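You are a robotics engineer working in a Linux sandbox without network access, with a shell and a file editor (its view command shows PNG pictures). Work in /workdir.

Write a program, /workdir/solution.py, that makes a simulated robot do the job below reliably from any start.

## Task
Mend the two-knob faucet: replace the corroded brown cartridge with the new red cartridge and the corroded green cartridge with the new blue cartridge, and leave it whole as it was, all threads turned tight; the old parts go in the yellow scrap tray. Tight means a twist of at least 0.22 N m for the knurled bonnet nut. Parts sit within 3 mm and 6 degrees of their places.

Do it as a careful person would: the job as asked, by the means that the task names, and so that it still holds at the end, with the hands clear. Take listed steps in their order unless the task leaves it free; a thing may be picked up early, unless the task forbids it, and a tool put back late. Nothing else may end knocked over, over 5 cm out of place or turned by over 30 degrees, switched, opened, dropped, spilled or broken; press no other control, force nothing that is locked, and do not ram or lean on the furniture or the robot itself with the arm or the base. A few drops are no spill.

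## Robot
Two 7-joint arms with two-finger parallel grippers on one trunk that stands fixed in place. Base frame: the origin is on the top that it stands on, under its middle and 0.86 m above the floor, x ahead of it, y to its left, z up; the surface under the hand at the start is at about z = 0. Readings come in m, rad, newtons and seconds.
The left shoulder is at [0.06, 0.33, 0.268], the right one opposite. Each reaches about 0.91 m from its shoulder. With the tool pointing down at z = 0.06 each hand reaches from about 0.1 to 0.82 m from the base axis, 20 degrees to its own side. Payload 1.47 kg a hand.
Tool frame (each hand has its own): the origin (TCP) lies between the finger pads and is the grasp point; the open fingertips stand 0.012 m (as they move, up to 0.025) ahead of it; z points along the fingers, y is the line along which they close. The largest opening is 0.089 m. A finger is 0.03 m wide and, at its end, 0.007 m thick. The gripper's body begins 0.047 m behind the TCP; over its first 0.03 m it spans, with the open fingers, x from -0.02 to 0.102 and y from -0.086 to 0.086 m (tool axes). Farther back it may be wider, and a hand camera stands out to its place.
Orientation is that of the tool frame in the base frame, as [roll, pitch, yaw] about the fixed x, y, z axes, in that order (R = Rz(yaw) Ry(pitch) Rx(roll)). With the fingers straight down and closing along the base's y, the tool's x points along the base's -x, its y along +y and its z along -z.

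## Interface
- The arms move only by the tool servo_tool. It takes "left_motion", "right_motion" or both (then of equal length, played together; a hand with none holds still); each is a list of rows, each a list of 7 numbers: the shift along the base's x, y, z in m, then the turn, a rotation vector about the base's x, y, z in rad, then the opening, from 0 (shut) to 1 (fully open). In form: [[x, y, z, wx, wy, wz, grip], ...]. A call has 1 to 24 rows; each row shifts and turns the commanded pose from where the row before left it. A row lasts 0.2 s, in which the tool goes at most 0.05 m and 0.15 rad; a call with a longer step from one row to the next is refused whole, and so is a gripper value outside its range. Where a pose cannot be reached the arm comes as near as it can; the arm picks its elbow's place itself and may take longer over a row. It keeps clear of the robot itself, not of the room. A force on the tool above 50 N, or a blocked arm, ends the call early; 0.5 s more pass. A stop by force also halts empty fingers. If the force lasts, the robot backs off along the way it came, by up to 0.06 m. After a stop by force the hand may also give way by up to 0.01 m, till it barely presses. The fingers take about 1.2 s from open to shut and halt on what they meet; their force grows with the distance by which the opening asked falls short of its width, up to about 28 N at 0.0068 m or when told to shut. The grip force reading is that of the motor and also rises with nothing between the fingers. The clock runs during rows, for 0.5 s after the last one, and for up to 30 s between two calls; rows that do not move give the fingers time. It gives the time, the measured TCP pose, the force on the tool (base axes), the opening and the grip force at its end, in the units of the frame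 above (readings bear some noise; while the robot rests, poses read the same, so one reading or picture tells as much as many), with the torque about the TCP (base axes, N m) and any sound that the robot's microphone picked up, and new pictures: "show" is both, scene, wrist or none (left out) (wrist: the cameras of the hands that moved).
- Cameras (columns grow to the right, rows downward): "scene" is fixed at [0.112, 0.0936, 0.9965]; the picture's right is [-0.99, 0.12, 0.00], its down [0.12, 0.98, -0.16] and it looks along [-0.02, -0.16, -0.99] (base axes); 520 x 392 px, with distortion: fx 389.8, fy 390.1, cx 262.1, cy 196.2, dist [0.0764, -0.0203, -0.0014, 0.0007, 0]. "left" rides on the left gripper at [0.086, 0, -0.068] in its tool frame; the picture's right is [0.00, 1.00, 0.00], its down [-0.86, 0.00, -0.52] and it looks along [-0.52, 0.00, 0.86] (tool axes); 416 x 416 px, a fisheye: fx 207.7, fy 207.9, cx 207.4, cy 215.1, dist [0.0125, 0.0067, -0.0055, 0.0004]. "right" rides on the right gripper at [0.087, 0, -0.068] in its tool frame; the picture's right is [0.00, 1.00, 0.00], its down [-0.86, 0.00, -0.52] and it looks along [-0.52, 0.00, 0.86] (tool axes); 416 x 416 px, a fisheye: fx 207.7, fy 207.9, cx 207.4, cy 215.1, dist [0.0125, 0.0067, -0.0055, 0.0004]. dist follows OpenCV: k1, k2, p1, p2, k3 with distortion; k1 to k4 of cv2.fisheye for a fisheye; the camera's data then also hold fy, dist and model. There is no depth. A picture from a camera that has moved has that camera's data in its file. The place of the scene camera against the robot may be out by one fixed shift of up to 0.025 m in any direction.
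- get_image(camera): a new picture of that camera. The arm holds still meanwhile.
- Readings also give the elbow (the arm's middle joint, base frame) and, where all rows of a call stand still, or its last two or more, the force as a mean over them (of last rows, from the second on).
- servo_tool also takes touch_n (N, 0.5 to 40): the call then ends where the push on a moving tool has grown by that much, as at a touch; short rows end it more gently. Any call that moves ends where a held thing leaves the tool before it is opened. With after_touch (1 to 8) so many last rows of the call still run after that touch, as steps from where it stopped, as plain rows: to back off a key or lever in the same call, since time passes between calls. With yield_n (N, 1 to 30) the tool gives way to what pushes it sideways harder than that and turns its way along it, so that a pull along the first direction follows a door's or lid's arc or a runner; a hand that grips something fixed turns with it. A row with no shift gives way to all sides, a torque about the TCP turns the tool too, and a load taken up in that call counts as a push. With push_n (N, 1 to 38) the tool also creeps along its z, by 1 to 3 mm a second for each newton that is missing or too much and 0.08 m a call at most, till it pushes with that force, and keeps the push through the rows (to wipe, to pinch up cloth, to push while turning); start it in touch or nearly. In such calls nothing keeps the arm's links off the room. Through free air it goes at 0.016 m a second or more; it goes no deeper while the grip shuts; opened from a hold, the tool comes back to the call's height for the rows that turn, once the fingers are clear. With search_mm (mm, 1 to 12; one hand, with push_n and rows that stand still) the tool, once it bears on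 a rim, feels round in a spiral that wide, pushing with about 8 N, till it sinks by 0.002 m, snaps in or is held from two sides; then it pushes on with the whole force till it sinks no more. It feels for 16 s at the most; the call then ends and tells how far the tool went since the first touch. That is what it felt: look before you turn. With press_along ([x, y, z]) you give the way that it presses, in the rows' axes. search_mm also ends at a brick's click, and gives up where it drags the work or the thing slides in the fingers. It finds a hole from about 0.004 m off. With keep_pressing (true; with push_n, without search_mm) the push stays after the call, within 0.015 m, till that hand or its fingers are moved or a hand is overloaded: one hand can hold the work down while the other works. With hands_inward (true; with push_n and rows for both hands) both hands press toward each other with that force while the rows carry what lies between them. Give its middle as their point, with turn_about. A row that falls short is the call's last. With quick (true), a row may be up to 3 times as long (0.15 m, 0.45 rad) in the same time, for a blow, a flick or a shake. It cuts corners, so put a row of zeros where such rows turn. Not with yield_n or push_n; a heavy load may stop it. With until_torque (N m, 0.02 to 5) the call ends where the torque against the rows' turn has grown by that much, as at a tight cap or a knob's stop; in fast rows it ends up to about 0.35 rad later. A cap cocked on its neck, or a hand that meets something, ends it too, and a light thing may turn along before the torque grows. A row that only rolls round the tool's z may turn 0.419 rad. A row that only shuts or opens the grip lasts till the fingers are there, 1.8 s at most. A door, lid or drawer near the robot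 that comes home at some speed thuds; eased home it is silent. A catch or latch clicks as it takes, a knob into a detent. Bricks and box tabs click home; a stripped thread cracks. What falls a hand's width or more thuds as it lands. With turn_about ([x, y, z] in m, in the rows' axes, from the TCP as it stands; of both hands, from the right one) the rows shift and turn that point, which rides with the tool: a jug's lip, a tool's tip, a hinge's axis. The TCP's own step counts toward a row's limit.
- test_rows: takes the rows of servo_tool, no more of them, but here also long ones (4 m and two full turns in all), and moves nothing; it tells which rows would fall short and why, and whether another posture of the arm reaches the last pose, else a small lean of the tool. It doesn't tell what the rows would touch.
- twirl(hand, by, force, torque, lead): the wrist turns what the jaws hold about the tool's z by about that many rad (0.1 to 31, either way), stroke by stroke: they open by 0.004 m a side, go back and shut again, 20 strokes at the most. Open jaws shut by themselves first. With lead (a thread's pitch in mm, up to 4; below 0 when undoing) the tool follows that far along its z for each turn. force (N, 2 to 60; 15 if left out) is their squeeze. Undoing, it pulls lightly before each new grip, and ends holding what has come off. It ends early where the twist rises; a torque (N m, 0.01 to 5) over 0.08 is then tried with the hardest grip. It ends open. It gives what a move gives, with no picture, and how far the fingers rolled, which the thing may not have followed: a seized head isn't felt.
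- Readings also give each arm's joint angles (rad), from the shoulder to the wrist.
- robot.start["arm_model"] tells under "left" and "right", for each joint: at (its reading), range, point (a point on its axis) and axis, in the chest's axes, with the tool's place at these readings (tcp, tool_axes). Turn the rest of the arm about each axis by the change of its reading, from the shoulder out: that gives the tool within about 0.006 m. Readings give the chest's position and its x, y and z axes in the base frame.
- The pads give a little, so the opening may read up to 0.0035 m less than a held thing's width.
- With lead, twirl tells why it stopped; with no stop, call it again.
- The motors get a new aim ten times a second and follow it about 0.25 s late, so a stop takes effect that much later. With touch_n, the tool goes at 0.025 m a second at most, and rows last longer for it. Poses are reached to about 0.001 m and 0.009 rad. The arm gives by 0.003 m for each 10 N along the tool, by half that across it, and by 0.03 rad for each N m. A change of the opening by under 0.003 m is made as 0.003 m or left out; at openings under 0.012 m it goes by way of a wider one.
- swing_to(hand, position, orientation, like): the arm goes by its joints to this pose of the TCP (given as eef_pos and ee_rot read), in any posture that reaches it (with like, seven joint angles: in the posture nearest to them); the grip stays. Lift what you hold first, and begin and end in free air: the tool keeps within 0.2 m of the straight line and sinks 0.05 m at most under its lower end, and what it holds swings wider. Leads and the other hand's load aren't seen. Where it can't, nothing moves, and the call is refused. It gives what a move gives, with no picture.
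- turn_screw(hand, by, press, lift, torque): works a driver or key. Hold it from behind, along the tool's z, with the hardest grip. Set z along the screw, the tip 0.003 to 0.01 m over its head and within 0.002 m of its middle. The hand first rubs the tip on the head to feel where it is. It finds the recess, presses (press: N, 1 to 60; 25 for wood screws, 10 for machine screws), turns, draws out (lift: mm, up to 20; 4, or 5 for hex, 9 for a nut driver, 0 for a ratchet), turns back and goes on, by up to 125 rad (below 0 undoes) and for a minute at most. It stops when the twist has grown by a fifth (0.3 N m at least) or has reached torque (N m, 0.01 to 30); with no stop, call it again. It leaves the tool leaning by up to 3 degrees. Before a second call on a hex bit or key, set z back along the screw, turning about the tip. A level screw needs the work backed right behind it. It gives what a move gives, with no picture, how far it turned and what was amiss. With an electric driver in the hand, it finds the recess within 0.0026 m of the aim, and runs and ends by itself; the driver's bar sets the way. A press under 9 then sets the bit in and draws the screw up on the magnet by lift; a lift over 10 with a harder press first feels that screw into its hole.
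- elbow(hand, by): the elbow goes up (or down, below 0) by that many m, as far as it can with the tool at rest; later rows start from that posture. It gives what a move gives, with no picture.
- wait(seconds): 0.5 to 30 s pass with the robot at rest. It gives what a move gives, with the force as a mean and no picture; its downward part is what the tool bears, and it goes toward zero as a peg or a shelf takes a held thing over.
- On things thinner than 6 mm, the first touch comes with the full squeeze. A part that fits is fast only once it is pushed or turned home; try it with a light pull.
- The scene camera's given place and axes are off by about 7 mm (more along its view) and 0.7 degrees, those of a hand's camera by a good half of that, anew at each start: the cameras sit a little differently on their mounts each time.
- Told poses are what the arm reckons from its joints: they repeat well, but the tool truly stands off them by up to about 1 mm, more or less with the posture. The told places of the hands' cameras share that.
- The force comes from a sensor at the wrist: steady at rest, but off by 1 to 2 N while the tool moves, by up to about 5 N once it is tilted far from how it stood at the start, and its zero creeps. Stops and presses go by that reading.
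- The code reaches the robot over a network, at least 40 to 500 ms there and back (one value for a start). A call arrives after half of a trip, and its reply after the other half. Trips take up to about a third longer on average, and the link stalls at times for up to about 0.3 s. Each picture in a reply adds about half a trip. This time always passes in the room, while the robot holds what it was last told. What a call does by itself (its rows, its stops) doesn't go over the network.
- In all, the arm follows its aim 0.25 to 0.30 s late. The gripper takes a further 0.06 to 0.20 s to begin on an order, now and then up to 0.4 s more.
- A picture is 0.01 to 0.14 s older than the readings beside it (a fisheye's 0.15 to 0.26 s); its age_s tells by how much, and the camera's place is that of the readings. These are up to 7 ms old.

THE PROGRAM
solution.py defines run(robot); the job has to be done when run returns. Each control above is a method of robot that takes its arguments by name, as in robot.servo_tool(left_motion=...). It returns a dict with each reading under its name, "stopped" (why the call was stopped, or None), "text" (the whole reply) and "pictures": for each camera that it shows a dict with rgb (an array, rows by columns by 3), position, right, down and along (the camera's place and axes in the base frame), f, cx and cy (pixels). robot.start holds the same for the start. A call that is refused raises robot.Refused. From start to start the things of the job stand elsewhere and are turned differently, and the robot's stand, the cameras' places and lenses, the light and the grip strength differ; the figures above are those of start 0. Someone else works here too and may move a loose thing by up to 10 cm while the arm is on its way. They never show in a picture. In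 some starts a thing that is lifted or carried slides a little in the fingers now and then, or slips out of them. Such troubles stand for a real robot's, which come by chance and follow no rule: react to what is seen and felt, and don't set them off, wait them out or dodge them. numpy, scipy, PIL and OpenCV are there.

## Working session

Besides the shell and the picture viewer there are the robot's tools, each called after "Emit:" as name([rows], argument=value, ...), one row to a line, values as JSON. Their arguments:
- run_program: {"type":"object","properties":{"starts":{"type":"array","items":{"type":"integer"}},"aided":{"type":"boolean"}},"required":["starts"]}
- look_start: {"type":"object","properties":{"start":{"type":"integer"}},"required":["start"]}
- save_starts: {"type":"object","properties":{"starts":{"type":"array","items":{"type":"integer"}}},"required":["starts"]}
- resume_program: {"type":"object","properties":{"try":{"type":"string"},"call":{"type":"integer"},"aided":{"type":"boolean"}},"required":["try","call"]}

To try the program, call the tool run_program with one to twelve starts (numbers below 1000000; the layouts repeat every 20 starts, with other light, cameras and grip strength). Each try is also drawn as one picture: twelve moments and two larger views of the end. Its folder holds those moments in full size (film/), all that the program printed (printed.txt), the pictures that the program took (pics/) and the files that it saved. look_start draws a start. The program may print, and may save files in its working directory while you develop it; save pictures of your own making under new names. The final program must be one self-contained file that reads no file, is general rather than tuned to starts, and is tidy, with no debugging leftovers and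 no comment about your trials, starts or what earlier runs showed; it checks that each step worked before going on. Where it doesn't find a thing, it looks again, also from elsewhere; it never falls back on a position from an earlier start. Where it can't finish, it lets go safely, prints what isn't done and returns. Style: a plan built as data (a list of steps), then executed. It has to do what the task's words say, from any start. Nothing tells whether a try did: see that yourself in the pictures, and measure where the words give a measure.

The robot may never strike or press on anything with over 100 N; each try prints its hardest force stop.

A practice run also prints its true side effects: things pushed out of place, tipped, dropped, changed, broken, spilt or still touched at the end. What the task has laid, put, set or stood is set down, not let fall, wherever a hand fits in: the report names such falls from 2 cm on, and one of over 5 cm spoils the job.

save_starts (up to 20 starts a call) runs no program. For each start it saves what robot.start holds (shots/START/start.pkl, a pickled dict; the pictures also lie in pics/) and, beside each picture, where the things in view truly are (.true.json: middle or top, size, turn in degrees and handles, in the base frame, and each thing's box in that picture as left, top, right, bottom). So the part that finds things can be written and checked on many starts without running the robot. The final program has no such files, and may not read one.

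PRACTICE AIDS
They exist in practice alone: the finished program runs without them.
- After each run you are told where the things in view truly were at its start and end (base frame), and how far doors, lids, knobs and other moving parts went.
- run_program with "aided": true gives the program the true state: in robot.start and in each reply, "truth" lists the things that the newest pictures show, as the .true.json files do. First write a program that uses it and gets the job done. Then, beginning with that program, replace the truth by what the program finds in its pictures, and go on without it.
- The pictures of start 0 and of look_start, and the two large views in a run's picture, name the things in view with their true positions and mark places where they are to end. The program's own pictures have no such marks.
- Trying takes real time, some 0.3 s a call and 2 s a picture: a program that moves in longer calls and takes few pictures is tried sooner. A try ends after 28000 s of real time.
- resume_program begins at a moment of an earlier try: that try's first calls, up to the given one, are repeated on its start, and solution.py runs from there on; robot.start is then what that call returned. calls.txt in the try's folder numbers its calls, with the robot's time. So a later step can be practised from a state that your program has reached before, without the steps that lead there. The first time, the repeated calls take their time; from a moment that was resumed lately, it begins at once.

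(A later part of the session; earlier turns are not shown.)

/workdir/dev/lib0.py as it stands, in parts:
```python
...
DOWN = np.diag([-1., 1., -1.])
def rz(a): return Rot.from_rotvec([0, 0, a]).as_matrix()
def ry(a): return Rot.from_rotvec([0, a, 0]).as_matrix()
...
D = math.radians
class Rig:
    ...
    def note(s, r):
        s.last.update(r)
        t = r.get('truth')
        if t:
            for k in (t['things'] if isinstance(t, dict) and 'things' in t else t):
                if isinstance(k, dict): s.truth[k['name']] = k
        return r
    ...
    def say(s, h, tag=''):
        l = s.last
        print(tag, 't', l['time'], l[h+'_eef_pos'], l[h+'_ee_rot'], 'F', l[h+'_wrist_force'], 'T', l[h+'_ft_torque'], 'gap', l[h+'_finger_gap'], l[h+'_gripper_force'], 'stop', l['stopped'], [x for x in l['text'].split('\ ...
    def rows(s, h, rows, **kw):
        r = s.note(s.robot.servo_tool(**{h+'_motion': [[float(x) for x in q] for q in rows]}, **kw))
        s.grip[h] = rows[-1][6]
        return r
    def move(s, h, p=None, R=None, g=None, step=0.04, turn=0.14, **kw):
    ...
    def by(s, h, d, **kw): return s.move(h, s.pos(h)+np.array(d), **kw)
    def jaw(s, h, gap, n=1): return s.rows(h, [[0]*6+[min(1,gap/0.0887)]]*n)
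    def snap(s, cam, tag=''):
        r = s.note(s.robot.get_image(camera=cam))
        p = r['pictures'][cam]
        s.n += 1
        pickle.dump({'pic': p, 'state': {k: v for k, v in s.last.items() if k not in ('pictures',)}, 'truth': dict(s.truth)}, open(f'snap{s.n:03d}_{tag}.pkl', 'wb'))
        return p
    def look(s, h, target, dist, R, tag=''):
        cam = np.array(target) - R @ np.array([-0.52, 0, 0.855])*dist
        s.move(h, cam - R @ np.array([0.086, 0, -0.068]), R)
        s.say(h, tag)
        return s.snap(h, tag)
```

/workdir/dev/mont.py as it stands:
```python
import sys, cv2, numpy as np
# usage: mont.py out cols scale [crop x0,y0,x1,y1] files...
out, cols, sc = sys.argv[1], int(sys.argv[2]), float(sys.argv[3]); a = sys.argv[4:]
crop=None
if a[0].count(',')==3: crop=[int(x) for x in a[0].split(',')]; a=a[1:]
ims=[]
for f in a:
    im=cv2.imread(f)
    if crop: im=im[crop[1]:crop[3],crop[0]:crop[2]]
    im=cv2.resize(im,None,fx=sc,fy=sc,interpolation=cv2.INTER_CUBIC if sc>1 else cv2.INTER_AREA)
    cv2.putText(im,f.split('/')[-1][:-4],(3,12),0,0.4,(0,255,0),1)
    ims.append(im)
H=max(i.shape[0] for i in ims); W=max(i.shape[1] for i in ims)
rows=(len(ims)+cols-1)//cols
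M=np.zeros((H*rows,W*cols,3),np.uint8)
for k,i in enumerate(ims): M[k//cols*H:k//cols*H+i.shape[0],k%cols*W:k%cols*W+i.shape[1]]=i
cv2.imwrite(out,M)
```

Emit:
run_program(starts=[0], aided=true)

```text
start 0: the program ran to its end; ended at 61 s after 46 calls; force stops 0; side effects: none; picture: runs/004_start0/film.png
truly, at the start (base frame, m): new red cartridge middle [0.096, -0.238, 0.01], turned -89.0 degrees; new blue cartridge middle [0.134, -0.143, 0.03], turned 150.0 degrees; chrome spout cover middle [0.251, 0.02, 0.096], turned -90.0 degrees; red faucet knob middle [0.285, 0.071, 0.106], turned -90.0 degrees; blue faucet knob middle [0.285, -0.031, 0.106], turned -90.0 degrees; scrap top [0.295, 0.228, 0.016], turned -90.0 degrees; yellow scrap tray middle [0.295, 0.228, 0.023], turned -90.0 degrees; shaker start key middle [0.41, 0.065, 0.035], slid to -0.0 (shut 0.0, open 0.003); shaker cradle middle [0.455, 0.048, 0.049], turned to -0.0 degrees (shut 0.0, open 8.0); faucet body middle [0.285, 0.02, 0.045], turned -90.0 degrees; brush washer key middle [0.41, -0.12, 0.038], slid to -0.0 (shut 0.0, open 0.003); battery charger middle [0.493, 0.2, 0.024], turned -90.0 degrees; rechargeable battery middle [0.486, 0.004, 0.058], turned 0.0 degrees; brush washer plug middle [0.676, 0.16, 0.192], turned -90.0 degrees; battery charger plug middle [0.676, 0.22, 0.192], turned -90.0 degrees; polish shaker middle [0.448, 0.04, 0.03], turned -90.0 degrees
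truly, at the end (base frame, m): new red cartridge middle [0.096, -0.238, 0.01], turned -89.0 degrees; new blue cartridge middle [0.132, -0.143, 0.03], turned 150.0 degrees; chrome spout cover middle [0.249, 0.017, 0.096], turned -91.0 degrees; red faucet knob middle [0.286, -0.196, 0.028], turned -91.0 degrees; blue faucet knob middle [0.286, -0.125, 0.028], turned -90.0 degrees; corroded brown cartridge middle [0.284, 0.067, 0.082], turned -90.0 degrees; corroded green cartridge middle [0.283, -0.035, 0.082], turned -91.0 degrees; scrap top [0.293, 0.225, 0.016], turned -90.0 degrees; faucet body middle [0.283, 0.016, 0.045], turned -90.0 degrees; faucet repair board middle [0.243, 0.017, 0.02], turned -90.0 degrees; shaker start key middle [0.41, 0.065, 0.035], slid to -0.0 (shut 0.0, open 0.003); shaker cradle middle [0.455, 0.048, 0.049], turned to -0.0 degrees (shut 0.0, open 8.0); rechargeable battery middle [0.486, 0.004, 0.058], turned 0.0 degrees; polish shaker middle [0.448, 0.04, 0.03], turned -90.0 degrees; brush washer key middle [0.41, -0.12, 0.038], slid to -0.0 (shut 0.0, open 0.003); yellow scrap tray middle [0.293, 0.225, 0.023], turned -90.0 degrees
truly, parts that move: shaker start key slides from 0 (shut) to 3 (open) mm: -0 at the start, -0 to -0 on the way, -0 at the end; shaker cradle turns from 0 (shut) to 8 (open) degrees: -0 at the start, -0 to -0 on the way, -0 at the end; brush washer key slides from 0 (shut) to 3 (open) mm: -0 at the start, -0 to -0 on the way, -0 at the end; nail lamp timer key slides from 0 (shut) to 3 (open) mm: -0 at the start, -0 to -0 on the way, -0 at the end; wax warmer lid turns from 0 (shut) to 105 (open) degrees: -0 at the start, -0 to -0 on the way, -0 at the end; charger switch turns from 0 (shut) to 50 (open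) degrees: -0 at the start, -0 to -0 on the way, -0 at the end
], 'yaw': -90.0, 'tilt': 90, 'foot_top_z': [0.172, 0.212]}, 'polish shaker': {'name': 'polish shaker', 'centre': [0.448, 0.04, 0.03], 'size': [0.11, 0.115, 0.059], 'yaw': -90.0, 'tilt': 0, 'foot_top_z': [0.0, 0.059]}, 'nail lamp timer key': {'name': 'nail lamp timer key', 'centre': [0.448, 0.438, 0.086], 'moves': 'slides', 'axis': [0.0, 0.0, -1.0], 'now': -0.0, 'shut_open': [0.0, 0.003]}, 'nail lamp': {'name': 'nail lamp', 'centre': [0.433, 0.41, 0.042], 'size': [0.192, 0.205, 0.083], 'yaw': -90.0, 'tilt': 0, 'foot_top_z': [0.0, 0.083]}, 'gel nail swatch': {'name': 'gel nail swatch', 'centre': [0.222, 0.48, 0.004], 'size': [0.093, 0.016, 0.008], 'yaw': 0.0, 'tilt': 0, 'foot_top_z': [0.0, 0.008]}, 'brush washer': {'name': 'brush washer', 'centre': [0.463, -0.14, 0.073], 'size': [0.11, 0.145, 0.145], 'yaw': -90.0, 'tilt': 0, 'foot_top_z': [0.0, 0.145]}, 'wax warmer lid': {'name': 'wax warmer lid', 'centre': [0.5, 0.64, 0.12], 'handles': [[0.446, 0.64, 0.115]], 'moves': 'turns', 'axis': [0.0, 1.0, 0.0], 'pivot': [0.556, 0.64, 0.111], 'now': -0.0, 'shut_open': [0.0, 105.0]}, 'toothbrush dock plug': {'name': 'toothbrush dock plug', 'centre': [0.676, -0.24, 0.192], 'size': [0.028, 0.04, 0.028], 'yaw': -90.0, 'tilt': 90, 'foot_top_z': [0.172, 0.212]}, 'faucet repair board': {'name': 'faucet repair board', 'centre': [0.243, 0.017, 0.02], 'size': [0.54, 0.2, 0.04], 'yaw': -90.0, 'tilt': 0, 'foot_top_z': [0.0, 0.04]}, 'corroded green cartridge': {'name': 'corroded green cartridge', 'centre': [0.283, -0.035, 0.082], 'size': [0.02, 0.02, 0.06], 'yaw': -91.0, 'tilt': 0, 'foot_top_z': [0.052, 0.112]}, 'knurled bonnet nut': {'name': 'knurled bonnet nut', 'centre': [0.283, -0.035, 0.075], 'size': [0.038, 0.036, 0.017], 'yaw':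 -90.0, 'tilt': 0, 'foot_top_z': [0.066, 0.083]}, 'charger switch': {'name': 'charger switch', 'centre': [0.465, 0.24, 0.027], 'handles': [[0.463, 0.24, 0.03]], 'moves': 'turns', 'axis': [0.0, 1.0, 0.0], 'pivot': [0.468, 0.24, 0.02], 'now': -0.0, 'shut_open': [0.0, 50.0]}, 'corroded brown cartridge': {'name': 'corroded brown cartridge', 'centre': [0.284, 0.067, 0.082], 'size': [0.02, 0.02, 0.06], 'yaw': -90.0, 'tilt': 0, 'foot_top_z': [0.052, 0.112]}, 'beaker': {'name': 'beaker', 'centre': [0.21, -0.47, 0.043], 'size': [0.076, 0.076, 0.085], 'yaw': 0.0, 'tilt': 0, 'foot_top_z': [0.0, 0.085]}, 'toothbrush dock': {'name': 'toothbrush dock', 'centre': [0.54, -0.3, 0.021], 'size': [0.08, 0.08, 0.042], 'yaw': -90.0, 'tilt': 0, 'foot_top_z': [0.0, 0.042]}}
```

```bash
cd /workdir; cut -c1-230 runs/004_start0/printed.txt | sed 's/"right joints.*//' | head -40;  python3 dev/mont.py dev/m.png 4 1.1 58,60,358,400 $(ls runs/004_start0/pics/*_right.png | tail -n +2)
```

```text
 t 5.8 [0.2848, -0.0313, 0.1895] [-3.138, -0.003, 1.569] F [0.2, -0.4, 0.2] T [0.06, 0.02, 0.0] gap 0.0887 0.0 stop None [
[0.866, -0.276, 0.056, 2.442, 0.023, 0.976, -0.663]
 t 7.2 [0.2847, -0.0316, 0.1895] [3.136, -0.004, 1.571] F [0.1, -0.1, 0.0] T [0.02, 0.01, 0.0] gap 0.0619 0.1 stop None [
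down t 10.8 [0.2855, -0.0309, 0.1185] [-3.136, 0.004, 1.571] F [0.1, -0.2, 0.2] T [0.04, 0.01, 0.0] gap 0.0619 0.1 stop None [
shut t 13.0 [0.2845, -0.0309, 0.1189] [-3.136, 0.005, 1.571] F [-0.2, -0.2, 0.2] T [0.03, 0.01, 0.01] gap 0.0405 27.9 stop None [
pull t 14.1 [0.2845, -0.031, 0.1189] [-3.135, 0.005, 1.573] F [-1.4, 2.1, -4.2] T [0.06, -0.03, -0.01] gap 0.0405 27.8 stop None [
pull t 14.9 [0.2843, -0.0314, 0.1188] [-3.135, 0.007, 1.573] F [0.2, 2.6, -8.2] T [0.07, -0.07, 0.01] gap 0.0405 27.4 stop None [
pull t 15.8 [0.2843, -0.0315, 0.1188] [-3.137, 0.007, 1.573] F [1.2, 3.8, -12.5] T [0.1, -0.14, 0.02] gap 0.0405 27.2 stop None [
pull t 16.7 [0.2841, -0.0315, 0.119] [-3.137, 0.009, 1.571] F [1.6, 4.7, -14.4] T [0.07, -0.17, -0.02] gap 0.0405 27.3 stop None [
pull t 17.6 [0.2834, -0.0322, 0.121] [-3.135, 0.012, 1.571] F [0.9, 4.9, -14.5] T [-0.05, -0.13, -0.05] gap 0.0405 27.0 stop None [
pull t 18.5 [0.283, -0.0314, 0.123] [-3.135, 0.014, 1.571] F [0.7, 5.0, -14.9] T [-0.04, -0.13, -0.06] gap 0.0405 27.8 stop None [
pull t 19.4 [0.283, -0.0317, 0.1253] [-3.135, 0.014, 1.572] F [-0.8, 5.0, -13.1] T [-0.01, 0.02, 0.02] gap 0.0405 27.5 stop None [
pull t 20.3 [0.283, -0.0324, 0.1262] [-3.136, 0.016, 1.573] F [0.1, 4.5, -15.2] T [-0.06, -0.03, -0.01] gap 0.0405 27.0 stop None [
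up t 21.4 [0.2871, -0.0293, 0.1983] [3.138, -0.007, 1.571] F [-0.1, -0.2, -1.1] T [0.03, -0.02, 0.0] gap 0.0405 27.6 stop None [
{'name': 'blue faucet knob', 'centre': [0.288, -0.03, 0.185], 'size': [0.041, 0.041, 0.032], 'yaw': -90.0, 'tilt': 2, 'foot_top_z': [0.168, 0.202]}
set t 26.0 [0.2852, -0.1293, 0.0457] [-3.138, -0.005, 1.571] F [-0.1, 0.2, 1.4] T [0.2, -0.01, -0.01] gap 0.0405 27.7 stop stopped in row 1 (right hand): the force on the tool changed by as much as was asked; the commanded pose no
{'name': 'blue faucet knob', 'centre': [0.286, -0.13, 0.028], 'size': [0.041, 0.041, 0.032], 'yaw': -90.0, 'tilt': 0, 'foot_top_z': [0.012, 0.044]}
 t 31.4 [0.2853, 0.0711, 0.1903] [-3.138, -0.002, 1.569] F [0.0, -0.3, -0.3] T [0.04, 0.0, 0.0] gap 0.0632 0.1 stop None [
down t 34.9 [0.285, 0.0711, 0.118] [3.139, 0.0, 1.569] F [0.1, 0.0, -0.1] T [0.0, 0.01, 0.0] gap 0.0632 0.0 stop None [
shut t 37.1 [0.2829, 0.0712, 0.1184] [3.14, 0.002, 1.573] F [-3.6, -0.5, 0.8] T [0.05, -0.02, -0.07] gap 0.0405 27.6 stop None [
pull t 38.2 [0.2829, 0.0712, 0.1184] [3.14, 0.002, 1.573] F [-2.4, 1.6, -3.3] T [0.09, -0.05, -0.07] gap 0.0405 27.4 stop None [
pull t 39.0 [0.2833, 0.0709, 0.1188] [-3.141, 0.002, 1.573] F [-0.9, 2.6, -6.4] T [0.16, -0.03, -0.06] gap 0.0405 27.7 stop None [
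pull t 39.9 [0.2841, 0.0699, 0.1199] [-3.14, 0.001, 1.569] F [-1.4, -1.2, -9.8] T [0.17, 0.02, -0.06] gap 0.0405 27.5 stop None [
pull t 40.8 [0.2843, 0.0692, 0.1212] [-3.138, 0.001, 1.571] F [-1.8, -2.7, -12.1] T [0.15, 0.07, -0.03] gap 0.0405 27.5 stop None [
pull t 41.6 [0.2842, 0.0682, 0.1222] [-3.14, 0.001, 1.571] F [-0.5, -4.3, -13.2] T [0.19, 0.02, 0.01] gap 0.0405 27.4 stop None [
pull t 42.5 [0.2844, 0.0676, 0.1233] [-3.14, 0.005, 1.571] F [-0.5, -5.5, -14.4] T [0.19, -0.01, 0.02] gap 0.0405 27.3 stop None [
pull t 43.4 [0.2844, 0.0687, 0.1256] [-3.14, 0.004, 1.571] F [-0.2, -4.4, -14.6] T [0.19, -0.01, 0.01] gap 0.0405 27.4 stop None [
pull t 44.2 [0.2841, 0.0688, 0.1262] [-3.14, 0.004, 1.573] F [0.0, -2.5, -19.2] T [0.23, -0.04, 0.03] gap 0.0405 28.0 stop None [
up t 46.1 [0.2863, 0.0735, 0.1977] [3.14, 0.0, 1.565] F [-0.1, -0.3, -0.6] T [0.05, -0.01, 0.0] gap 0.0405 27.8 stop None [
{'name': 'red faucet knob', 'centre': [0.287, 0.066, 0.185], 'size': [0.041, 0.041, 0.032], 'yaw': -91.0, 'tilt': 2, 'foot_top_z': [0.168, 0.202]}
set t 52.3 [0.2853, -0.1894, 0.0407] [3.14, 0.0, 1.566] F [-0.5, -0.3, 0.2] T [0.03, -0.01, 0.0] gap 0.0405 27.3 stop stopped in row 1 (right hand): the force on the tool changed by as much as was asked; the commanded pose now lie
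{'name': 'red faucet knob', 'centre': [0.286, -0.196, 0.028], 'size': [0.041, 0.041, 0.032], 'yaw': -91.0, 'tilt': 0, 'foot_top_z': [0.012, 0.044]}
{'new red cartridge': {'name': 'new red cartridge', 'centre': [0.096, -0.238, 0.01], 'size': [0.02, 0.02, 0.06], 'yaw': -89.0, 'tilt': 90, 'foot_top_z': [-0.002, 0.021]}, 'new blue cartridge': {'name': 'new blue cartridge', 'centr
```

View /workdir/dev/m.png

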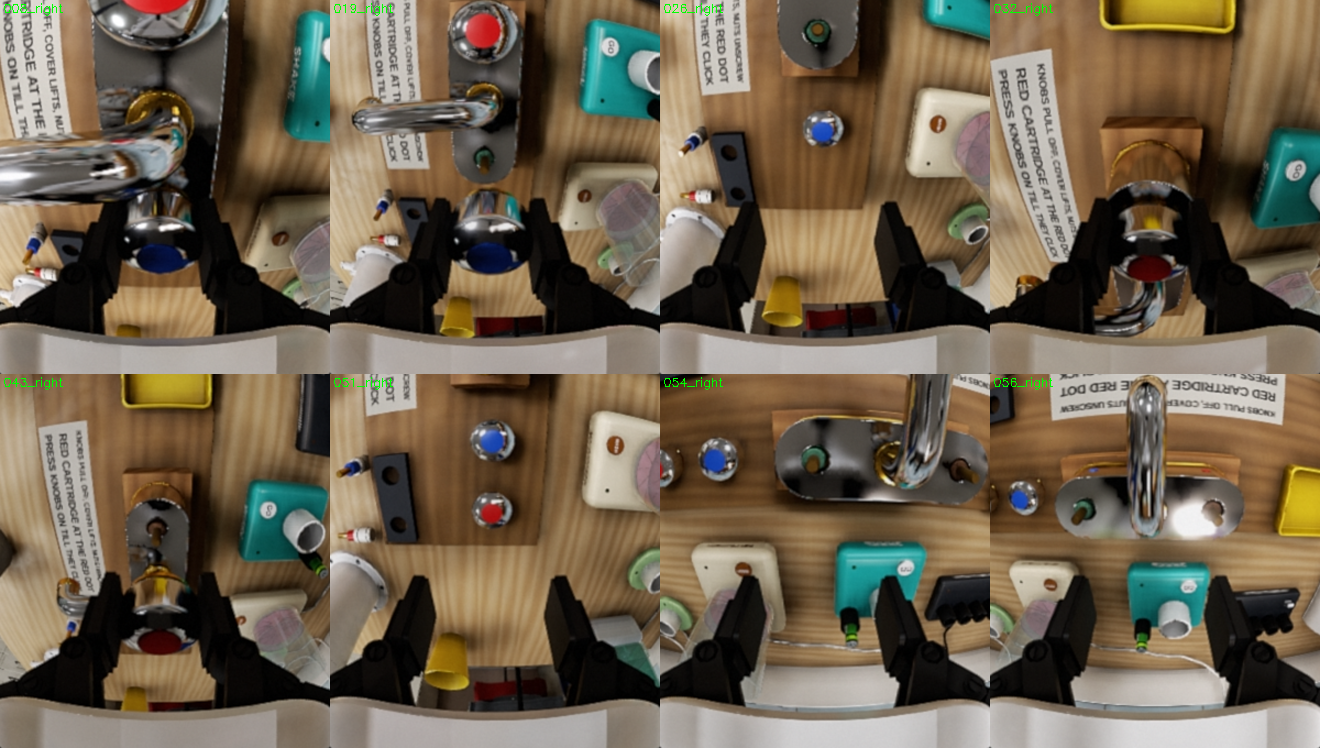

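```bash
cd /workdir; grep '^set' runs/004_start0/printed.txt | head -1; tail -3 runs/004_start0/calls.txt
sed -i "s/if not x.startswith(('left_','right_','chest','time'))/if not x.startswith(('left_','right_','chest','time','stopped in','taken')) and 'joints allow' not in x/; s/'stop', l\['stopped'\]/'stop', (l['stopped'] or '')[:90]/" dev/lib0.py
cat > dev/exp3.py <<'EOF'
def run(robot):
    g = Rig(robot)
    h='right'
    T=lambda n: print(g.truth[n])
    fx,fy=0.283,0.016
    g.move(h, [fx-0.012, fy, 0.19], DOWN, g=0.5)
    g.move(h, [fx-0.012, fy, 0.135], DOWN, touch_n=5); g.say(h,'down')
    g.jaw(h,0); g.say(h,'shut'); g.snap(h,'cover_held')
    for i in range(5):
        g.rows(h,[[0,0,0.002,0,0,0,0]]); g.say(h,'pull')
    g.move(h, [fx-0.012, fy, 0.23], DOWN, step=0.01); g.say(h,'up'); g.snap(h,'cover_up'); T('chrome spout cover')
    g.move(h, [0.33, -0.33, 0.23], DOWN)
    g.move(h, [0.33, -0.36, 0.11], DOWN)
    g.move(h, [0.33, -0.36, 0.07], DOWN, touch_n=3); g.say(h,'set')
    g.jaw(h,0.05)
    g.move(h, [0.33, -0.36, 0.22], DOWN); g.snap(h,'cover_set'); T('chrome spout cover')
    g.move(h, [0.33, fy, 0.2], DOWN, g=1)
    g.move(h, [0.33, fy, 0.14], DOWN); g.snap(h,'body')
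    g.move(h, [fx, fy-0.051, 0.14], DOWN); g.snap(h,'body')
    g.move(h, [fx, fy-0.051, 0.11], DOWN); g.snap(h,'body')
    g.move(h, [fx, fy-0.051, 0.2], DOWN)
    g.look(h, [fx,fy-0.051,0.075], 0.13, ry(D(-30))@DOWN, 'side')
    g.move(h, [fx, fy-0.051, 0.2], DOWN)
    for k,v in g.truth.items():
        if 'nut' in k or 'cartr' in k or 'body' in k: print(v)
EOF
cat dev/lib0.py dev/exp3.py > solution.py
```

```text
set t 26.0 [0.2852, -0.1293, 0.0457] [-3.138, -0.005, 1.571] F [-0.1, 0.2, 1.4] T [0.2, -0.01, -0.01] gap 0.0405 27.7 stop stopped in row 1 (right hand): the force on the tool changed by as much as was asked; the commanded pose now lies on the row's line, as far along as the tool got ["right joints allow a turn about the tool's z of: [4.014, -2.269]", "stopped in row 1 (right hand): the force on the tool changed by as much as was asked; the commanded pose now lies on the row's line, as far along as the tool got"]
44 59.3 s get_image
45 60.5 s servo_tool
46 60.6 s get_image
```

Emit:
resume_program(try="004_start0", call=46, aided=true)

```text
start 0: the program ran to its end; ended at 97 s after 28 calls; force stops 0; side effects: none; picture: runs/005_start0/film.png
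truly, at the start (base frame, m): new red cartridge middle [0.096, -0.238, 0.01], turned -89.0 degrees; new blue cartridge middle [0.134, -0.143, 0.03], turned 150.0 degrees; chrome spout cover middle [0.251, 0.02, 0.096], turned -90.0 degrees; red faucet knob middle [0.285, 0.071, 0.106], turned -90.0 degrees; blue faucet knob middle [0.285, -0.031, 0.106], turned -90.0 degrees; scrap top [0.295, 0.228, 0.016], turned -90.0 degrees; yellow scrap tray middle [0.295, 0.228, 0.023], turned -90.0 degrees; shaker start key middle [0.41, 0.065, 0.035], slid to -0.0 (shut 0.0, open 0.003); shaker cradle middle [0.455, 0.048, 0.049], turned to -0.0 degrees (shut 0.0, open 8.0); faucet body middle [0.285, 0.02, 0.045], turned -90.0 degrees; brush washer key middle [0.41, -0.12, 0.038], slid to -0.0 (shut 0.0, open 0.003); battery charger middle [0.493, 0.2, 0.024], turned -90.0 degrees; rechargeable battery middle [0.486, 0.004, 0.058], turned 0.0 degrees; brush washer plug middle [0.676, 0.16, 0.192], turned -90.0 degrees; battery charger plug middle [0.676, 0.22, 0.192], turned -90.0 degrees; polish shaker middle [0.448, 0.04, 0.03], turned -90.0 degrees
truly, at the end (base frame, m): new red cartridge middle [0.096, -0.238, 0.01], turned -89.0 degrees; new blue cartridge middle [0.132, -0.143, 0.03], turned 150.0 degrees; chrome spout cover middle [0.307, -0.36, 0.052], turned -90.0 degrees; knurled bonnet nut middle [0.284, 0.067, 0.075], turned -90.0 degrees; knurled bonnet nut middle [0.283, -0.035, 0.075], turned -90.0 degrees; red faucet knob middle [0.286, -0.196, 0.028], turned -91.0 degrees; blue faucet knob middle [0.286, -0.125, 0.028], turned -90.0 degrees; corroded brown cartridge middle [0.284, 0.067, 0.082], turned -90.0 degrees; corroded green cartridge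 middle [0.283, -0.035, 0.082], turned -91.0 degrees; scrap top [0.293, 0.225, 0.016], turned -90.0 degrees; faucet body middle [0.283, 0.016, 0.045], turned -90.0 degrees; faucet repair board middle [0.243, 0.017, 0.02], turned -90.0 degrees; brush washer key middle [0.41, -0.12, 0.038], slid to -0.0 (shut 0.0, open 0.003); shaker start key middle [0.41, 0.065, 0.035], slid to -0.0 (shut 0.0, open 0.003); shaker cradle middle [0.455, 0.048, 0.049], turned to -0.0 degrees (shut 0.0, open 8.0); rechargeable battery middle [0.486, 0.004, 0.058], turned 0.0 degrees
truly, parts that move: shaker start key slides from 0 (shut) to 3 (open) mm: -0 at the start, -0 to -0 on the way, -0 at the end; shaker cradle turns from 0 (shut) to 8 (open) degrees: -0 at the start, -0 to -0 on the way, -0 at the end; brush washer key slides from 0 (shut) to 3 (open) mm: -0 at the start, -0 to -0 on the way, -0 at the end; nail lamp timer key slides from 0 (shut) to 3 (open) mm: -0 at the start, -0 to -0 on the way, -0 at the end; wax warmer lid turns from 0 (shut) to 105 (open) degrees: -0 at the start, -0 to -0 on the way, -0 at the end; flosser switch turns from 0 (shut) to 50 (open) degrees: -0 at the start, -0 to -0 on the way, -0 at the end
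.136, -0.002, -3.142] F [0.1, -0.4, 0.0] T [0.05, 0.01, 0.0] gap 0.0439 0.0 stop  []
shut t 66.6 [0.2714, 0.0161, 0.1352] [-3.138, -0.002, -3.142] F [0.0, 0.2, 0.0] T [0.18, 0.02, 0.02] gap 0.0207 28.0 stop  []
pull t 67.8 [0.2711, 0.0156, 0.1359] [-3.136, -0.002, -3.142] F [0.0, -0.3, -2.5] T [0.04, -0.02, 0.0] gap 0.0207 27.7 stop  []
pull t 68.6 [0.2714, 0.0157, 0.1387] [-3.138, -0.002, -3.142] F [0.0, -0.3, -2.6] T [0.05, -0.02, 0.0] gap 0.0207 27.6 stop  []
pull t 69.5 [0.2713, 0.0159, 0.1398] [-3.138, -0.002, -3.142] F [0.1, -0.3, -2.6] T [0.05, -0.01, 0.0] gap 0.0207 28.7 stop  []
pull t 70.4 [0.2712, 0.0166, 0.1428] [-3.138, -0.002, -3.142] F [0.1, -0.3, -2.4] T [0.05, 0.0, 0.0] gap 0.0207 28.0 stop  []
pull t 71.3 [0.2713, 0.016, 0.1451] [-3.138, -0.002, -3.142] F [-0.2, -0.4, -2.3] T [0.06, -0.04, -0.01] gap 0.0207 28.2 stop  []
up t 73.7 [0.2712, 0.0163, 0.2302] [-3.14, 0.0, 3.141] F [0.1, -0.2, -2.6] T [0.05, -0.02, 0.0] gap 0.0207 27.4 stop  []
{'name': 'chrome spout cover', 'centre': [0.249, 0.016, 0.191], 'size': [0.156, 0.123, 0.104], 'yaw': -91.0, 'tilt': 0, 'foot_top_z': [0.138, 0.244]}
set t 80.5 [0.3297, -0.3596, 0.0913] [-3.14, 0.0, 3.141] F [0.2, -0.3, -2.4] T [0.05, 0.0, 0.0] gap 0.0207 28.3 stop stopped in row 1 (right hand): the force on the tool changed by as much as was asked; the  []
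{'name': 'chrome spout cover', 'centre': [0.307, -0.36, 0.052], 'size': [0.156, 0.123, 0.104], 'yaw': -90.0, 'tilt': 0, 'foot_top_z': [0.0, 0.104]}
side t 95.0 [0.2772, -0.0343, 0.1222] [-3.136, 0.524, -3.14] F [-0.1, -0.6, -0.2] T [0.1, -0.01, 0.07] gap 0.0884 0.1 stop  []
{'name': 'new red cartridge', 'centre': [0.096, -0.238, 0.01], 'size': [0.02, 0.02, 0.06], 'yaw': -89.0, 'tilt': 90, 'foot_top_z': [-0.002, 0.021]}
{'name': 'new blue cartridge', 'centre': [0.132, -0.143, 0.03], 'size': [0.02, 0.02, 0.06], 'yaw': 150.0, 'tilt': 0, 'foot_top_z': [0.0, 0.06]}
{'name': 'corroded brown cartridge', 'centre': [0.284, 0.067, 0.082], 'size': [0.02, 0.02, 0.06], 'yaw': -90.0, 'tilt': 0, 'foot_top_z': [0.052, 0.112]}
{'name': 'corroded green cartridge', 'centre': [0.283, -0.035, 0.082], 'size': [0.02, 0.02, 0.06], 'yaw': -91.0, 'tilt': 0, 'foot_top_z': [0.052, 0.112]}
{'name': 'faucet body', 'centre': [0.283, 0.016, 0.045], 'size': [0.16, 0.058, 0.062], 'yaw': -90.0, 'tilt': 0, 'foot_top_z': [0.014, 0.076]}
{'name': 'knurled bonnet nut', 'centre': [0.283, -0.035, 0.075], 'size': [0.038, 0.036, 0.017], 'yaw': -90.0, 'tilt': 0, 'foot_top_z': [0.066, 0.083]}
```

```bash
cd /workdir; ls runs/005_start0/pics/*.png; python3 dev/mont.py dev/m.png 4 1.2 58,60,358,380 $(ls runs/005_start0/pics/*_right.png | tail -n 7)
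```

```text
runs/005_start0/pics/057_right.png
runs/005_start0/pics/062_right.png
runs/005_start0/pics/070_right.png
runs/005_start0/pics/078_right.png
runs/005_start0/pics/082_right.png
runs/005_start0/pics/084_right.png
runs/005_start0/pics/086_right.png
runs/005_start0/pics/090_right.png
```

View /workdir/dev/m.png

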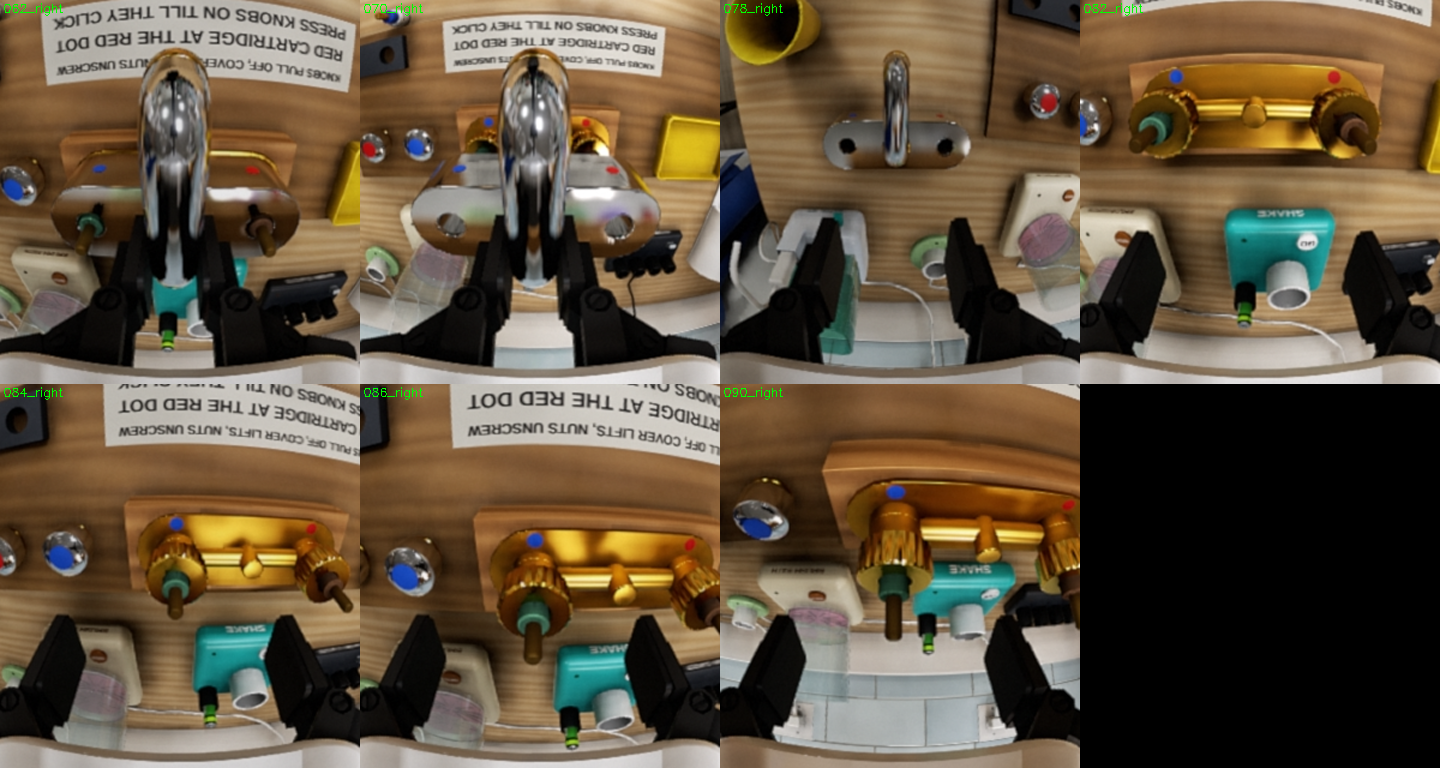

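```bash
cd /workdir; tail -2 runs/005_start0/calls.txt
cat > dev/exp4.py <<'EOF'
def run(robot):
    g = Rig(robot)
    h='right'
    def T(*ks):
        for v in g.last['truth']:
            if any(k in v['name'] for k in ks): print('   ',v['name'],v['centre'],v.get('yaw'),v.get('tilt'),v.get('foot_top_z'))
    fx,fy=0.283,0.016
    R=rz(D(-60))@DOWN
    g.move(h, [fx, fy-0.051, 0.16], R, g=0.6); g.say(h)
    g.move(h, [fx, fy-0.051, 0.091], R, touch_n=5); g.say(h,'down')
    g.snap(h,'nut'); T('nut')
    for i in range(8):
        r=g.note(robot.twirl(hand=h, by=-3.14, force=30, lead=-2)); g.say(h,'twirl'); print(sorted(r.keys()) if i==0 else '')
        g.snap(h,'nut'); T('nut','green')
        if r[h+'_gripper_force']>5: break
EOF
cat dev/lib0.py dev/exp4.py > solution.py
```

```text
73 95.2 s get_image
74 96.7 s servo_tool
```

Emit:
resume_program(try="005_start0", call=74, aided=true)

```text
start 0: the program ran to its end; ended at 280 s after 17 calls; force stops 0; side effects: fc nut cold is still touched; picture: runs/006_start0/film.png
truly, at the start (base frame, m): new red cartridge middle [0.096, -0.238, 0.01], turned -89.0 degrees; new blue cartridge middle [0.134, -0.143, 0.03], turned 150.0 degrees; chrome spout cover middle [0.251, 0.02, 0.096], turned -90.0 degrees; red faucet knob middle [0.285, 0.071, 0.106], turned -90.0 degrees; blue faucet knob middle [0.285, -0.031, 0.106], turned -90.0 degrees; scrap top [0.295, 0.228, 0.016], turned -90.0 degrees; yellow scrap tray middle [0.295, 0.228, 0.023], turned -90.0 degrees; shaker start key middle [0.41, 0.065, 0.035], slid to -0.0 (shut 0.0, open 0.003); shaker cradle middle [0.455, 0.048, 0.049], turned to -0.0 degrees (shut 0.0, open 8.0); faucet body middle [0.285, 0.02, 0.045], turned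 -90.0 degrees; brush washer key middle [0.41, -0.12, 0.038], slid to -0.0 (shut 0.0, open 0.003); battery charger middle [0.493, 0.2, 0.024], turned -90.0 degrees; rechargeable battery middle [0.486, 0.004, 0.058], turned 0.0 degrees; brush washer plug middle [0.676, 0.16, 0.192], turned -90.0 degrees; battery charger plug middle [0.676, 0.22, 0.192], turned -90.0 degrees; polish shaker middle [0.448, 0.04, 0.03], turned -90.0 degrees
truly, at the end (base frame, m): new red cartridge middle [0.096, -0.238, 0.01], turned -89.0 degrees; new blue cartridge middle [0.132, -0.143, 0.03], turned 150.0 degrees; chrome spout cover middle [0.307, -0.36, 0.052], turned -90.0 degrees; knurled bonnet nut middle [0.284, 0.067, 0.075], turned -91.0 degrees; knurled bonnet nut middle [0.283, -0.035, 0.084], turned 43.0 degrees; red faucet knob middle [0.286, -0.196, 0.028], turned -91.0 degrees; blue faucet knob middle [0.286, -0.125, 0.028], turned -90.0 degrees; corroded brown cartridge middle [0.284, 0.067, 0.082], turned -90.0 degrees; corroded green cartridge middle [0.283, -0.035, 0.082], turned -91.0 degrees; scrap top [0.293, 0.225, 0.016], turned -90.0 degrees; faucet body middle [0.283, 0.016, 0.045], turned -91.0 degrees; faucet repair board middle [0.243, 0.017, 0.02], turned -90.0 degrees; brush washer key middle [0.41, -0.12, 0.038], slid to -0.0 (shut 0.0, open 0.003); shaker start key middle [0.41, 0.065, 0.035], slid to -0.0 (shut 0.0, open 0.003); shaker cradle middle [0.455, 0.048, 0.049], turned to -0.0 degrees (shut 0.0, open 8.0); polish shaker middle [0.448, 0.04, 0.03], turned -90.0 degrees
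truly, parts that move: shaker start key slides from 0 (shut) to 3 (open) mm: -0 at the start, -0 to -0 on the way, -0 at the end; shaker cradle turns from 0 (shut) to 8 (open) degrees: -0 at the start, -0 to -0 on the way, -0 at the end; brush washer key slides from 0 (shut) to 3 (open) mm: -0 at the start, -0 to -0 on the way, -0 at the end; nail lamp timer key slides from 0 (shut) to 3 (open) mm: -0 at the start, -0 to -0 on the way, -0 at the end; flosser switch turns from 0 (shut) to 50 (open) degrees: -0 at the start, -0 to -0 on the way, -0 at the end
ed bonnet nut [0.283, -0.035, 0.075] 84.0 0 [0.067, 0.084]
    corroded green cartridge [0.283, -0.035, 0.082] -91.0 0 [0.052, 0.112]
twirl t 150.9 [0.282, -0.0344, 0.0931] [3.138, -0.002, -3.131] F [0.3, -0.7, -0.1] T [0.09, 0.04, 0.0] gap 0.0558 0.1 stop  ['fingers rolled: -3.142', 'strokes: 2']

    knurled bonnet nut [0.284, 0.067, 0.075] -91.0 0 [0.066, 0.083]
    knurled bonnet nut [0.283, -0.035, 0.076] -96.0 0 [0.067, 0.085]
    corroded green cartridge [0.283, -0.035, 0.082] -91.0 0 [0.052, 0.112]
twirl t 170.9 [0.2823, -0.0344, 0.0938] [-3.14, -0.009, -3.133] F [0.1, -0.6, 0.2] T [0.1, 0.01, 0.0] gap 0.0551 0.0 stop  ['fingers rolled: -3.142', 'strokes: 2']

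    knurled bonnet nut [0.284, 0.067, 0.075] -91.0 0 [0.066, 0.083]
    knurled bonnet nut [0.283, -0.035, 0.077] 83.0 0 [0.068, 0.085]
    corroded green cartridge [0.283, -0.035, 0.082] -91.0 0 [0.052, 0.112]
twirl t 201.6 [0.2819, -0.0343, 0.0943] [-3.131, -0.007, -3.129] F [0.3, -0.6, 0.1] T [0.1, 0.03, 0.0] gap 0.0551 0.0 stop  ['fingers rolled: -3.142', 'strokes: 3']

    knurled bonnet nut [0.284, 0.067, 0.075] -91.0 0 [0.066, 0.083]
    knurled bonnet nut [0.283, -0.035, 0.078] -97.0 0 [0.069, 0.086]
    corroded green cartridge [0.283, -0.035, 0.082] -91.0 0 [0.052, 0.112]
twirl t 232.2 [0.282, -0.0341, 0.0943] [-3.129, -0.003, -3.131] F [0.2, -0.1, 0.1] T [0.02, 0.02, 0.0] gap 0.0551 0.0 stop  ['fingers rolled: -3.142', 'strokes: 3']

    knurled bonnet nut [0.284, 0.067, 0.075] -91.0 0 [0.066, 0.083]
    knurled bonnet nut [0.283, -0.035, 0.078] 83.0 0 [0.07, 0.087]
    corroded green cartridge [0.283, -0.035, 0.082] -91.0 0 [0.052, 0.112]
twirl t 262.6 [0.2821, -0.034, 0.0956] [-3.136, -0.002, -3.133] F [0.3, -0.2, 0.2] T [0.04, 0.03, 0.0] gap 0.0551 0.0 stop  ['fingers rolled: -3.142', 'strokes: 3']

    knurled bonnet nut [0.284, 0.067, 0.075] -91.0 0 [0.066, 0.083]
    knurled bonnet nut [0.283, -0.035, 0.079] -97.0 0 [0.07, 0.088]
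    corroded green cartridge [0.283, -0.035, 0.082] -91.0 0 [0.052, 0.112]
twirl t 279.9 [0.2821, -0.0339, 0.1011] [-3.134, -0.005, -2.784] F [0.3, -0.3, -0.3] T [0.04, 0.03, 0.0] gap 0.0377 27.8 stop it has come off its thread and is still held ['fingers rolled: -2.443', 'strokes: 2', 'stopped: it has come off its thread and is still held']

    knurled bonnet nut [0.284, 0.067, 0.075] -91.0 0 [0.066, 0.083]
    knurled bonnet nut [0.283, -0.035, 0.084] 43.0 1 [0.075, 0.093]
    corroded green cartridge [0.283, -0.035, 0.082] -91.0 0 [0.052, 0.112]
```

```bash
cd /workdir; cat runs/006_start0/printed.txt
```

```text
 t 99.0 [0.2835, -0.0358, 0.16] [-3.135, 0.004, 2.093] F [-0.1, -0.4, -0.6] T [0.05, -0.02, 0.0] gap 0.0537 0.0 stop  []
down t 102.5 [0.2827, -0.0349, 0.0914] [3.138, 0.004, 2.095] F [-0.1, -0.4, 0.1] T [0.05, -0.03, 0.0] gap 0.0537 0.2 stop  []
    knurled bonnet nut [0.284, 0.067, 0.075] -90.0 0 [0.066, 0.083]
    knurled bonnet nut [0.283, -0.035, 0.075] -90.0 0 [0.066, 0.083]
twirl t 131.0 [0.2822, -0.0345, 0.092] [3.139, 0.002, -3.135] F [0.1, -0.6, -0.1] T [0.09, 0.01, 0.0] gap 0.0544 0.2 stop  ['fingers rolled: -3.142', 'strokes: 3']
['chest axes', 'chest position', 'fingers rolled', 'left_ee_rot', 'left_eef_pos', 'left_elbow', 'left_finger_gap', 'left_ft_torque', 'left_gripper_force', 'left_joint angles', 'left_mean force', 'left_wrist_force', 'pictures', 'right_ee_rot', 'right_eef_pos', 'right_elbow', 'right_finger_gap', 'right_ft_torque', 'right_gripper_force', 'right_joint angles', 'right_mean force', 'right_wrist_force', 'stopped', 'strokes', 'text', 'time', 'truth']
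    knurled bonnet nut [0.284, 0.067, 0.075] -91.0 0 [0.066, 0.083]
    knurled bonnet nut [0.283, -0.035, 0.075] 84.0 0 [0.067, 0.084]
    corroded green cartridge [0.283, -0.035, 0.082] -91.0 0 [0.052, 0.112]
twirl t 150.9 [0.282, -0.0344, 0.0931] [3.138, -0.002, -3.131] F [0.3, -0.7, -0.1] T [0.09, 0.04, 0.0] gap 0.0558 0.1 stop  ['fingers rolled: -3.142', 'strokes: 2']

    knurled bonnet nut [0.284, 0.067, 0.075] -91.0 0 [0.066, 0.083]
    knurled bonnet nut [0.283, -0.035, 0.076] -96.0 0 [0.067, 0.085]
    corroded green cartridge [0.283, -0.035, 0.082] -91.0 0 [0.052, 0.112]
twirl t 170.9 [0.2823, -0.0344, 0.0938] [-3.14, -0.009, -3.133] F [0.1, -0.6, 0.2] T [0.1, 0.01, 0.0] gap 0.0551 0.0 stop  ['fingers rolled: -3.142', 'strokes: 2']

    knurled bonnet nut [0.284, 0.067, 0.075] -91.0 0 [0.066, 0.083]
    knurled bonnet nut [0.283, -0.035, 0.077] 83.0 0 [0.068, 0.085]
    corroded green cartridge [0.283, -0.035, 0.082] -91.0 0 [0.052, 0.112]
twirl t 201.6 [0.2819, -0.0343, 0.0943] [-3.131, -0.007, -3.129] F [0.3, -0.6, 0.1] T [0.1, 0.03, 0.0] gap 0.0551 0.0 stop  ['fingers rolled: -3.142', 'strokes: 3']

    knurled bonnet nut [0.284, 0.067, 0.075] -91.0 0 [0.066, 0.083]
    knurled bonnet nut [0.283, -0.035, 0.078] -97.0 0 [0.069, 0.086]
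    corroded green cartridge [0.283, -0.035, 0.082] -91.0 0 [0.052, 0.112]
twirl t 232.2 [0.282, -0.0341, 0.0943] [-3.129, -0.003, -3.131] F [0.2, -0.1, 0.1] T [0.02, 0.02, 0.0] gap 0.0551 0.0 stop  ['fingers rolled: -3.142', 'strokes: 3']

    knurled bonnet nut [0.284, 0.067, 0.075] -91.0 0 [0.066, 0.083]
    knurled bonnet nut [0.283, -0.035, 0.078] 83.0 0 [0.07, 0.087]
    corroded green cartridge [0.283, -0.035, 0.082] -91.0 0 [0.052, 0.112]
twirl t 262.6 [0.2821, -0.034, 0.0956] [-3.136, -0.002, -3.133] F [0.3, -0.2, 0.2] T [0.04, 0.03, 0.0] gap 0.0551 0.0 stop  ['fingers rolled: -3.142', 'strokes: 3']

    knurled bonnet nut [0.284, 0.067, 0.075] -91.0 0 [0.066, 0.083]
    knurled bonnet nut [0.283, -0.035, 0.079] -97.0 0 [0.07, 0.088]
    corroded green cartridge [0.283, -0.035, 0.082] -91.0 0 [0.052, 0.112]
twirl t 279.9 [0.2821, -0.0339, 0.1011] [-3.134, -0.005, -2.784] F [0.3, -0.3, -0.3] T [0.04, 0.03, 0.0] gap 0.0377 27.8 stop it has come off its thread and is still held ['fingers rolled: -2.443', 'strokes: 2', 'stopped: it has come off its thread and is still held']

    knurled bonnet nut [0.284, 0.067, 0.075] -91.0 0 [0.066, 0.083]
    knurled bonnet nut [0.283, -0.035, 0.084] 43.0 1 [0.075, 0.093]
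    corroded green cartridge [0.283, -0.035, 0.082] -91.0 0 [0.052, 0.112]
```

```bash
cd /workdir; tail -1 runs/006_start0/calls.txt
cat >> dev/lib0.py <<'EOF'
def TT(g, *ks):
    for v in g.last.get('truth', []):
        if any(k in v['name'] for k in ks): print('   ',v['name'],v.get('centre'),v.get('yaw'),v.get('tilt'),v.get('foot_top_z'))
EOF
cat > dev/exp5.py <<'EOF'
def run(robot):
    g = Rig(robot)
    h='right'; g.grip[h]=0
    T=lambda *k: TT(g,*k)
    fx,fy=0.283,0.016
    g.by(h,[0,0,0.06],step=0.01); g.say(h,'up'); g.snap(h,'nut_up'); T('nut')
    g.move(h,[0.23,-0.16,0.16],DOWN)
    g.move(h,[0.23,-0.16,0.05],DOWN)
    g.move(h,[0.23,-0.16,0.02],DOWN,touch_n=3); g.say(h,'set')
    g.jaw(h,0.055); g.by(h,[0,0,0.04]); g.move(h,[0.28,-0.16,0.08]); g.snap(h,'nut_set'); T('nut')
    g.by(h,[0,0,0.08])
    g.move(h, [fx, fy-0.051, 0.16], DOWN, g=0.4)
    g.move(h, [fx, fy-0.051, 0.107], DOWN, touch_n=5); g.say(h,'down'); g.snap(h,'old')
    g.jaw(h,0); g.say(h,'shut')
    for i in range(8):
        g.rows(h,[[0,0,0.002,0,0,0,0]]); g.say(h,'pull')
    g.move(h, [fx, fy-0.051, 0.16], DOWN, step=0.01); g.say(h,'up'); g.snap(h,'old_up'); T('green','body')
    g.move(h, [fx+0.07, fy-0.051, 0.16], DOWN); g.snap(h,'bore')
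    g.move(h, [0.29, 0.21, 0.16], DOWN); g.say(h)
    g.move(h, [0.29, 0.21, 0.085], DOWN); g.say(h)
    g.move(h, [0.29, 0.21, 0.05], DOWN, touch_n=3); g.say(h,'set')
    g.jaw(h,0.035); g.by(h,[0,0,0.06]); g.snap(h,'tray'); T('green')
    g.move(h, [0.29, 0.0, 0.2], DOWN,g=1)
    g.move(h, [fx+0.07, fy-0.051, 0.10], DOWN); g.snap(h,'bore')
    g.by(h,[0,0,0.1])
    g.move(h,[0.21,-0.143,0.2],DOWN)
    g.move(h,[0.18,-0.143,0.06],DOWN); g.say(h);g.snap(h,'new')
    g.move(h,[0.15,-0.143,0.045],DOWN); g.say(h);g.snap(h,'new')
    g.by(h,[0,0,0.1])
    g.move(h,[0.18,-0.238,0.1],DOWN); g.say(h)
    g.move(h,[0.17,-0.238,0.06],DOWN); g.say(h);g.snap(h,'new')
    g.by(h,[0,0,0.1])
EOF
cat dev/lib0.py dev/exp5.py > solution.py
```

```text
91 280.1 s get_image
```

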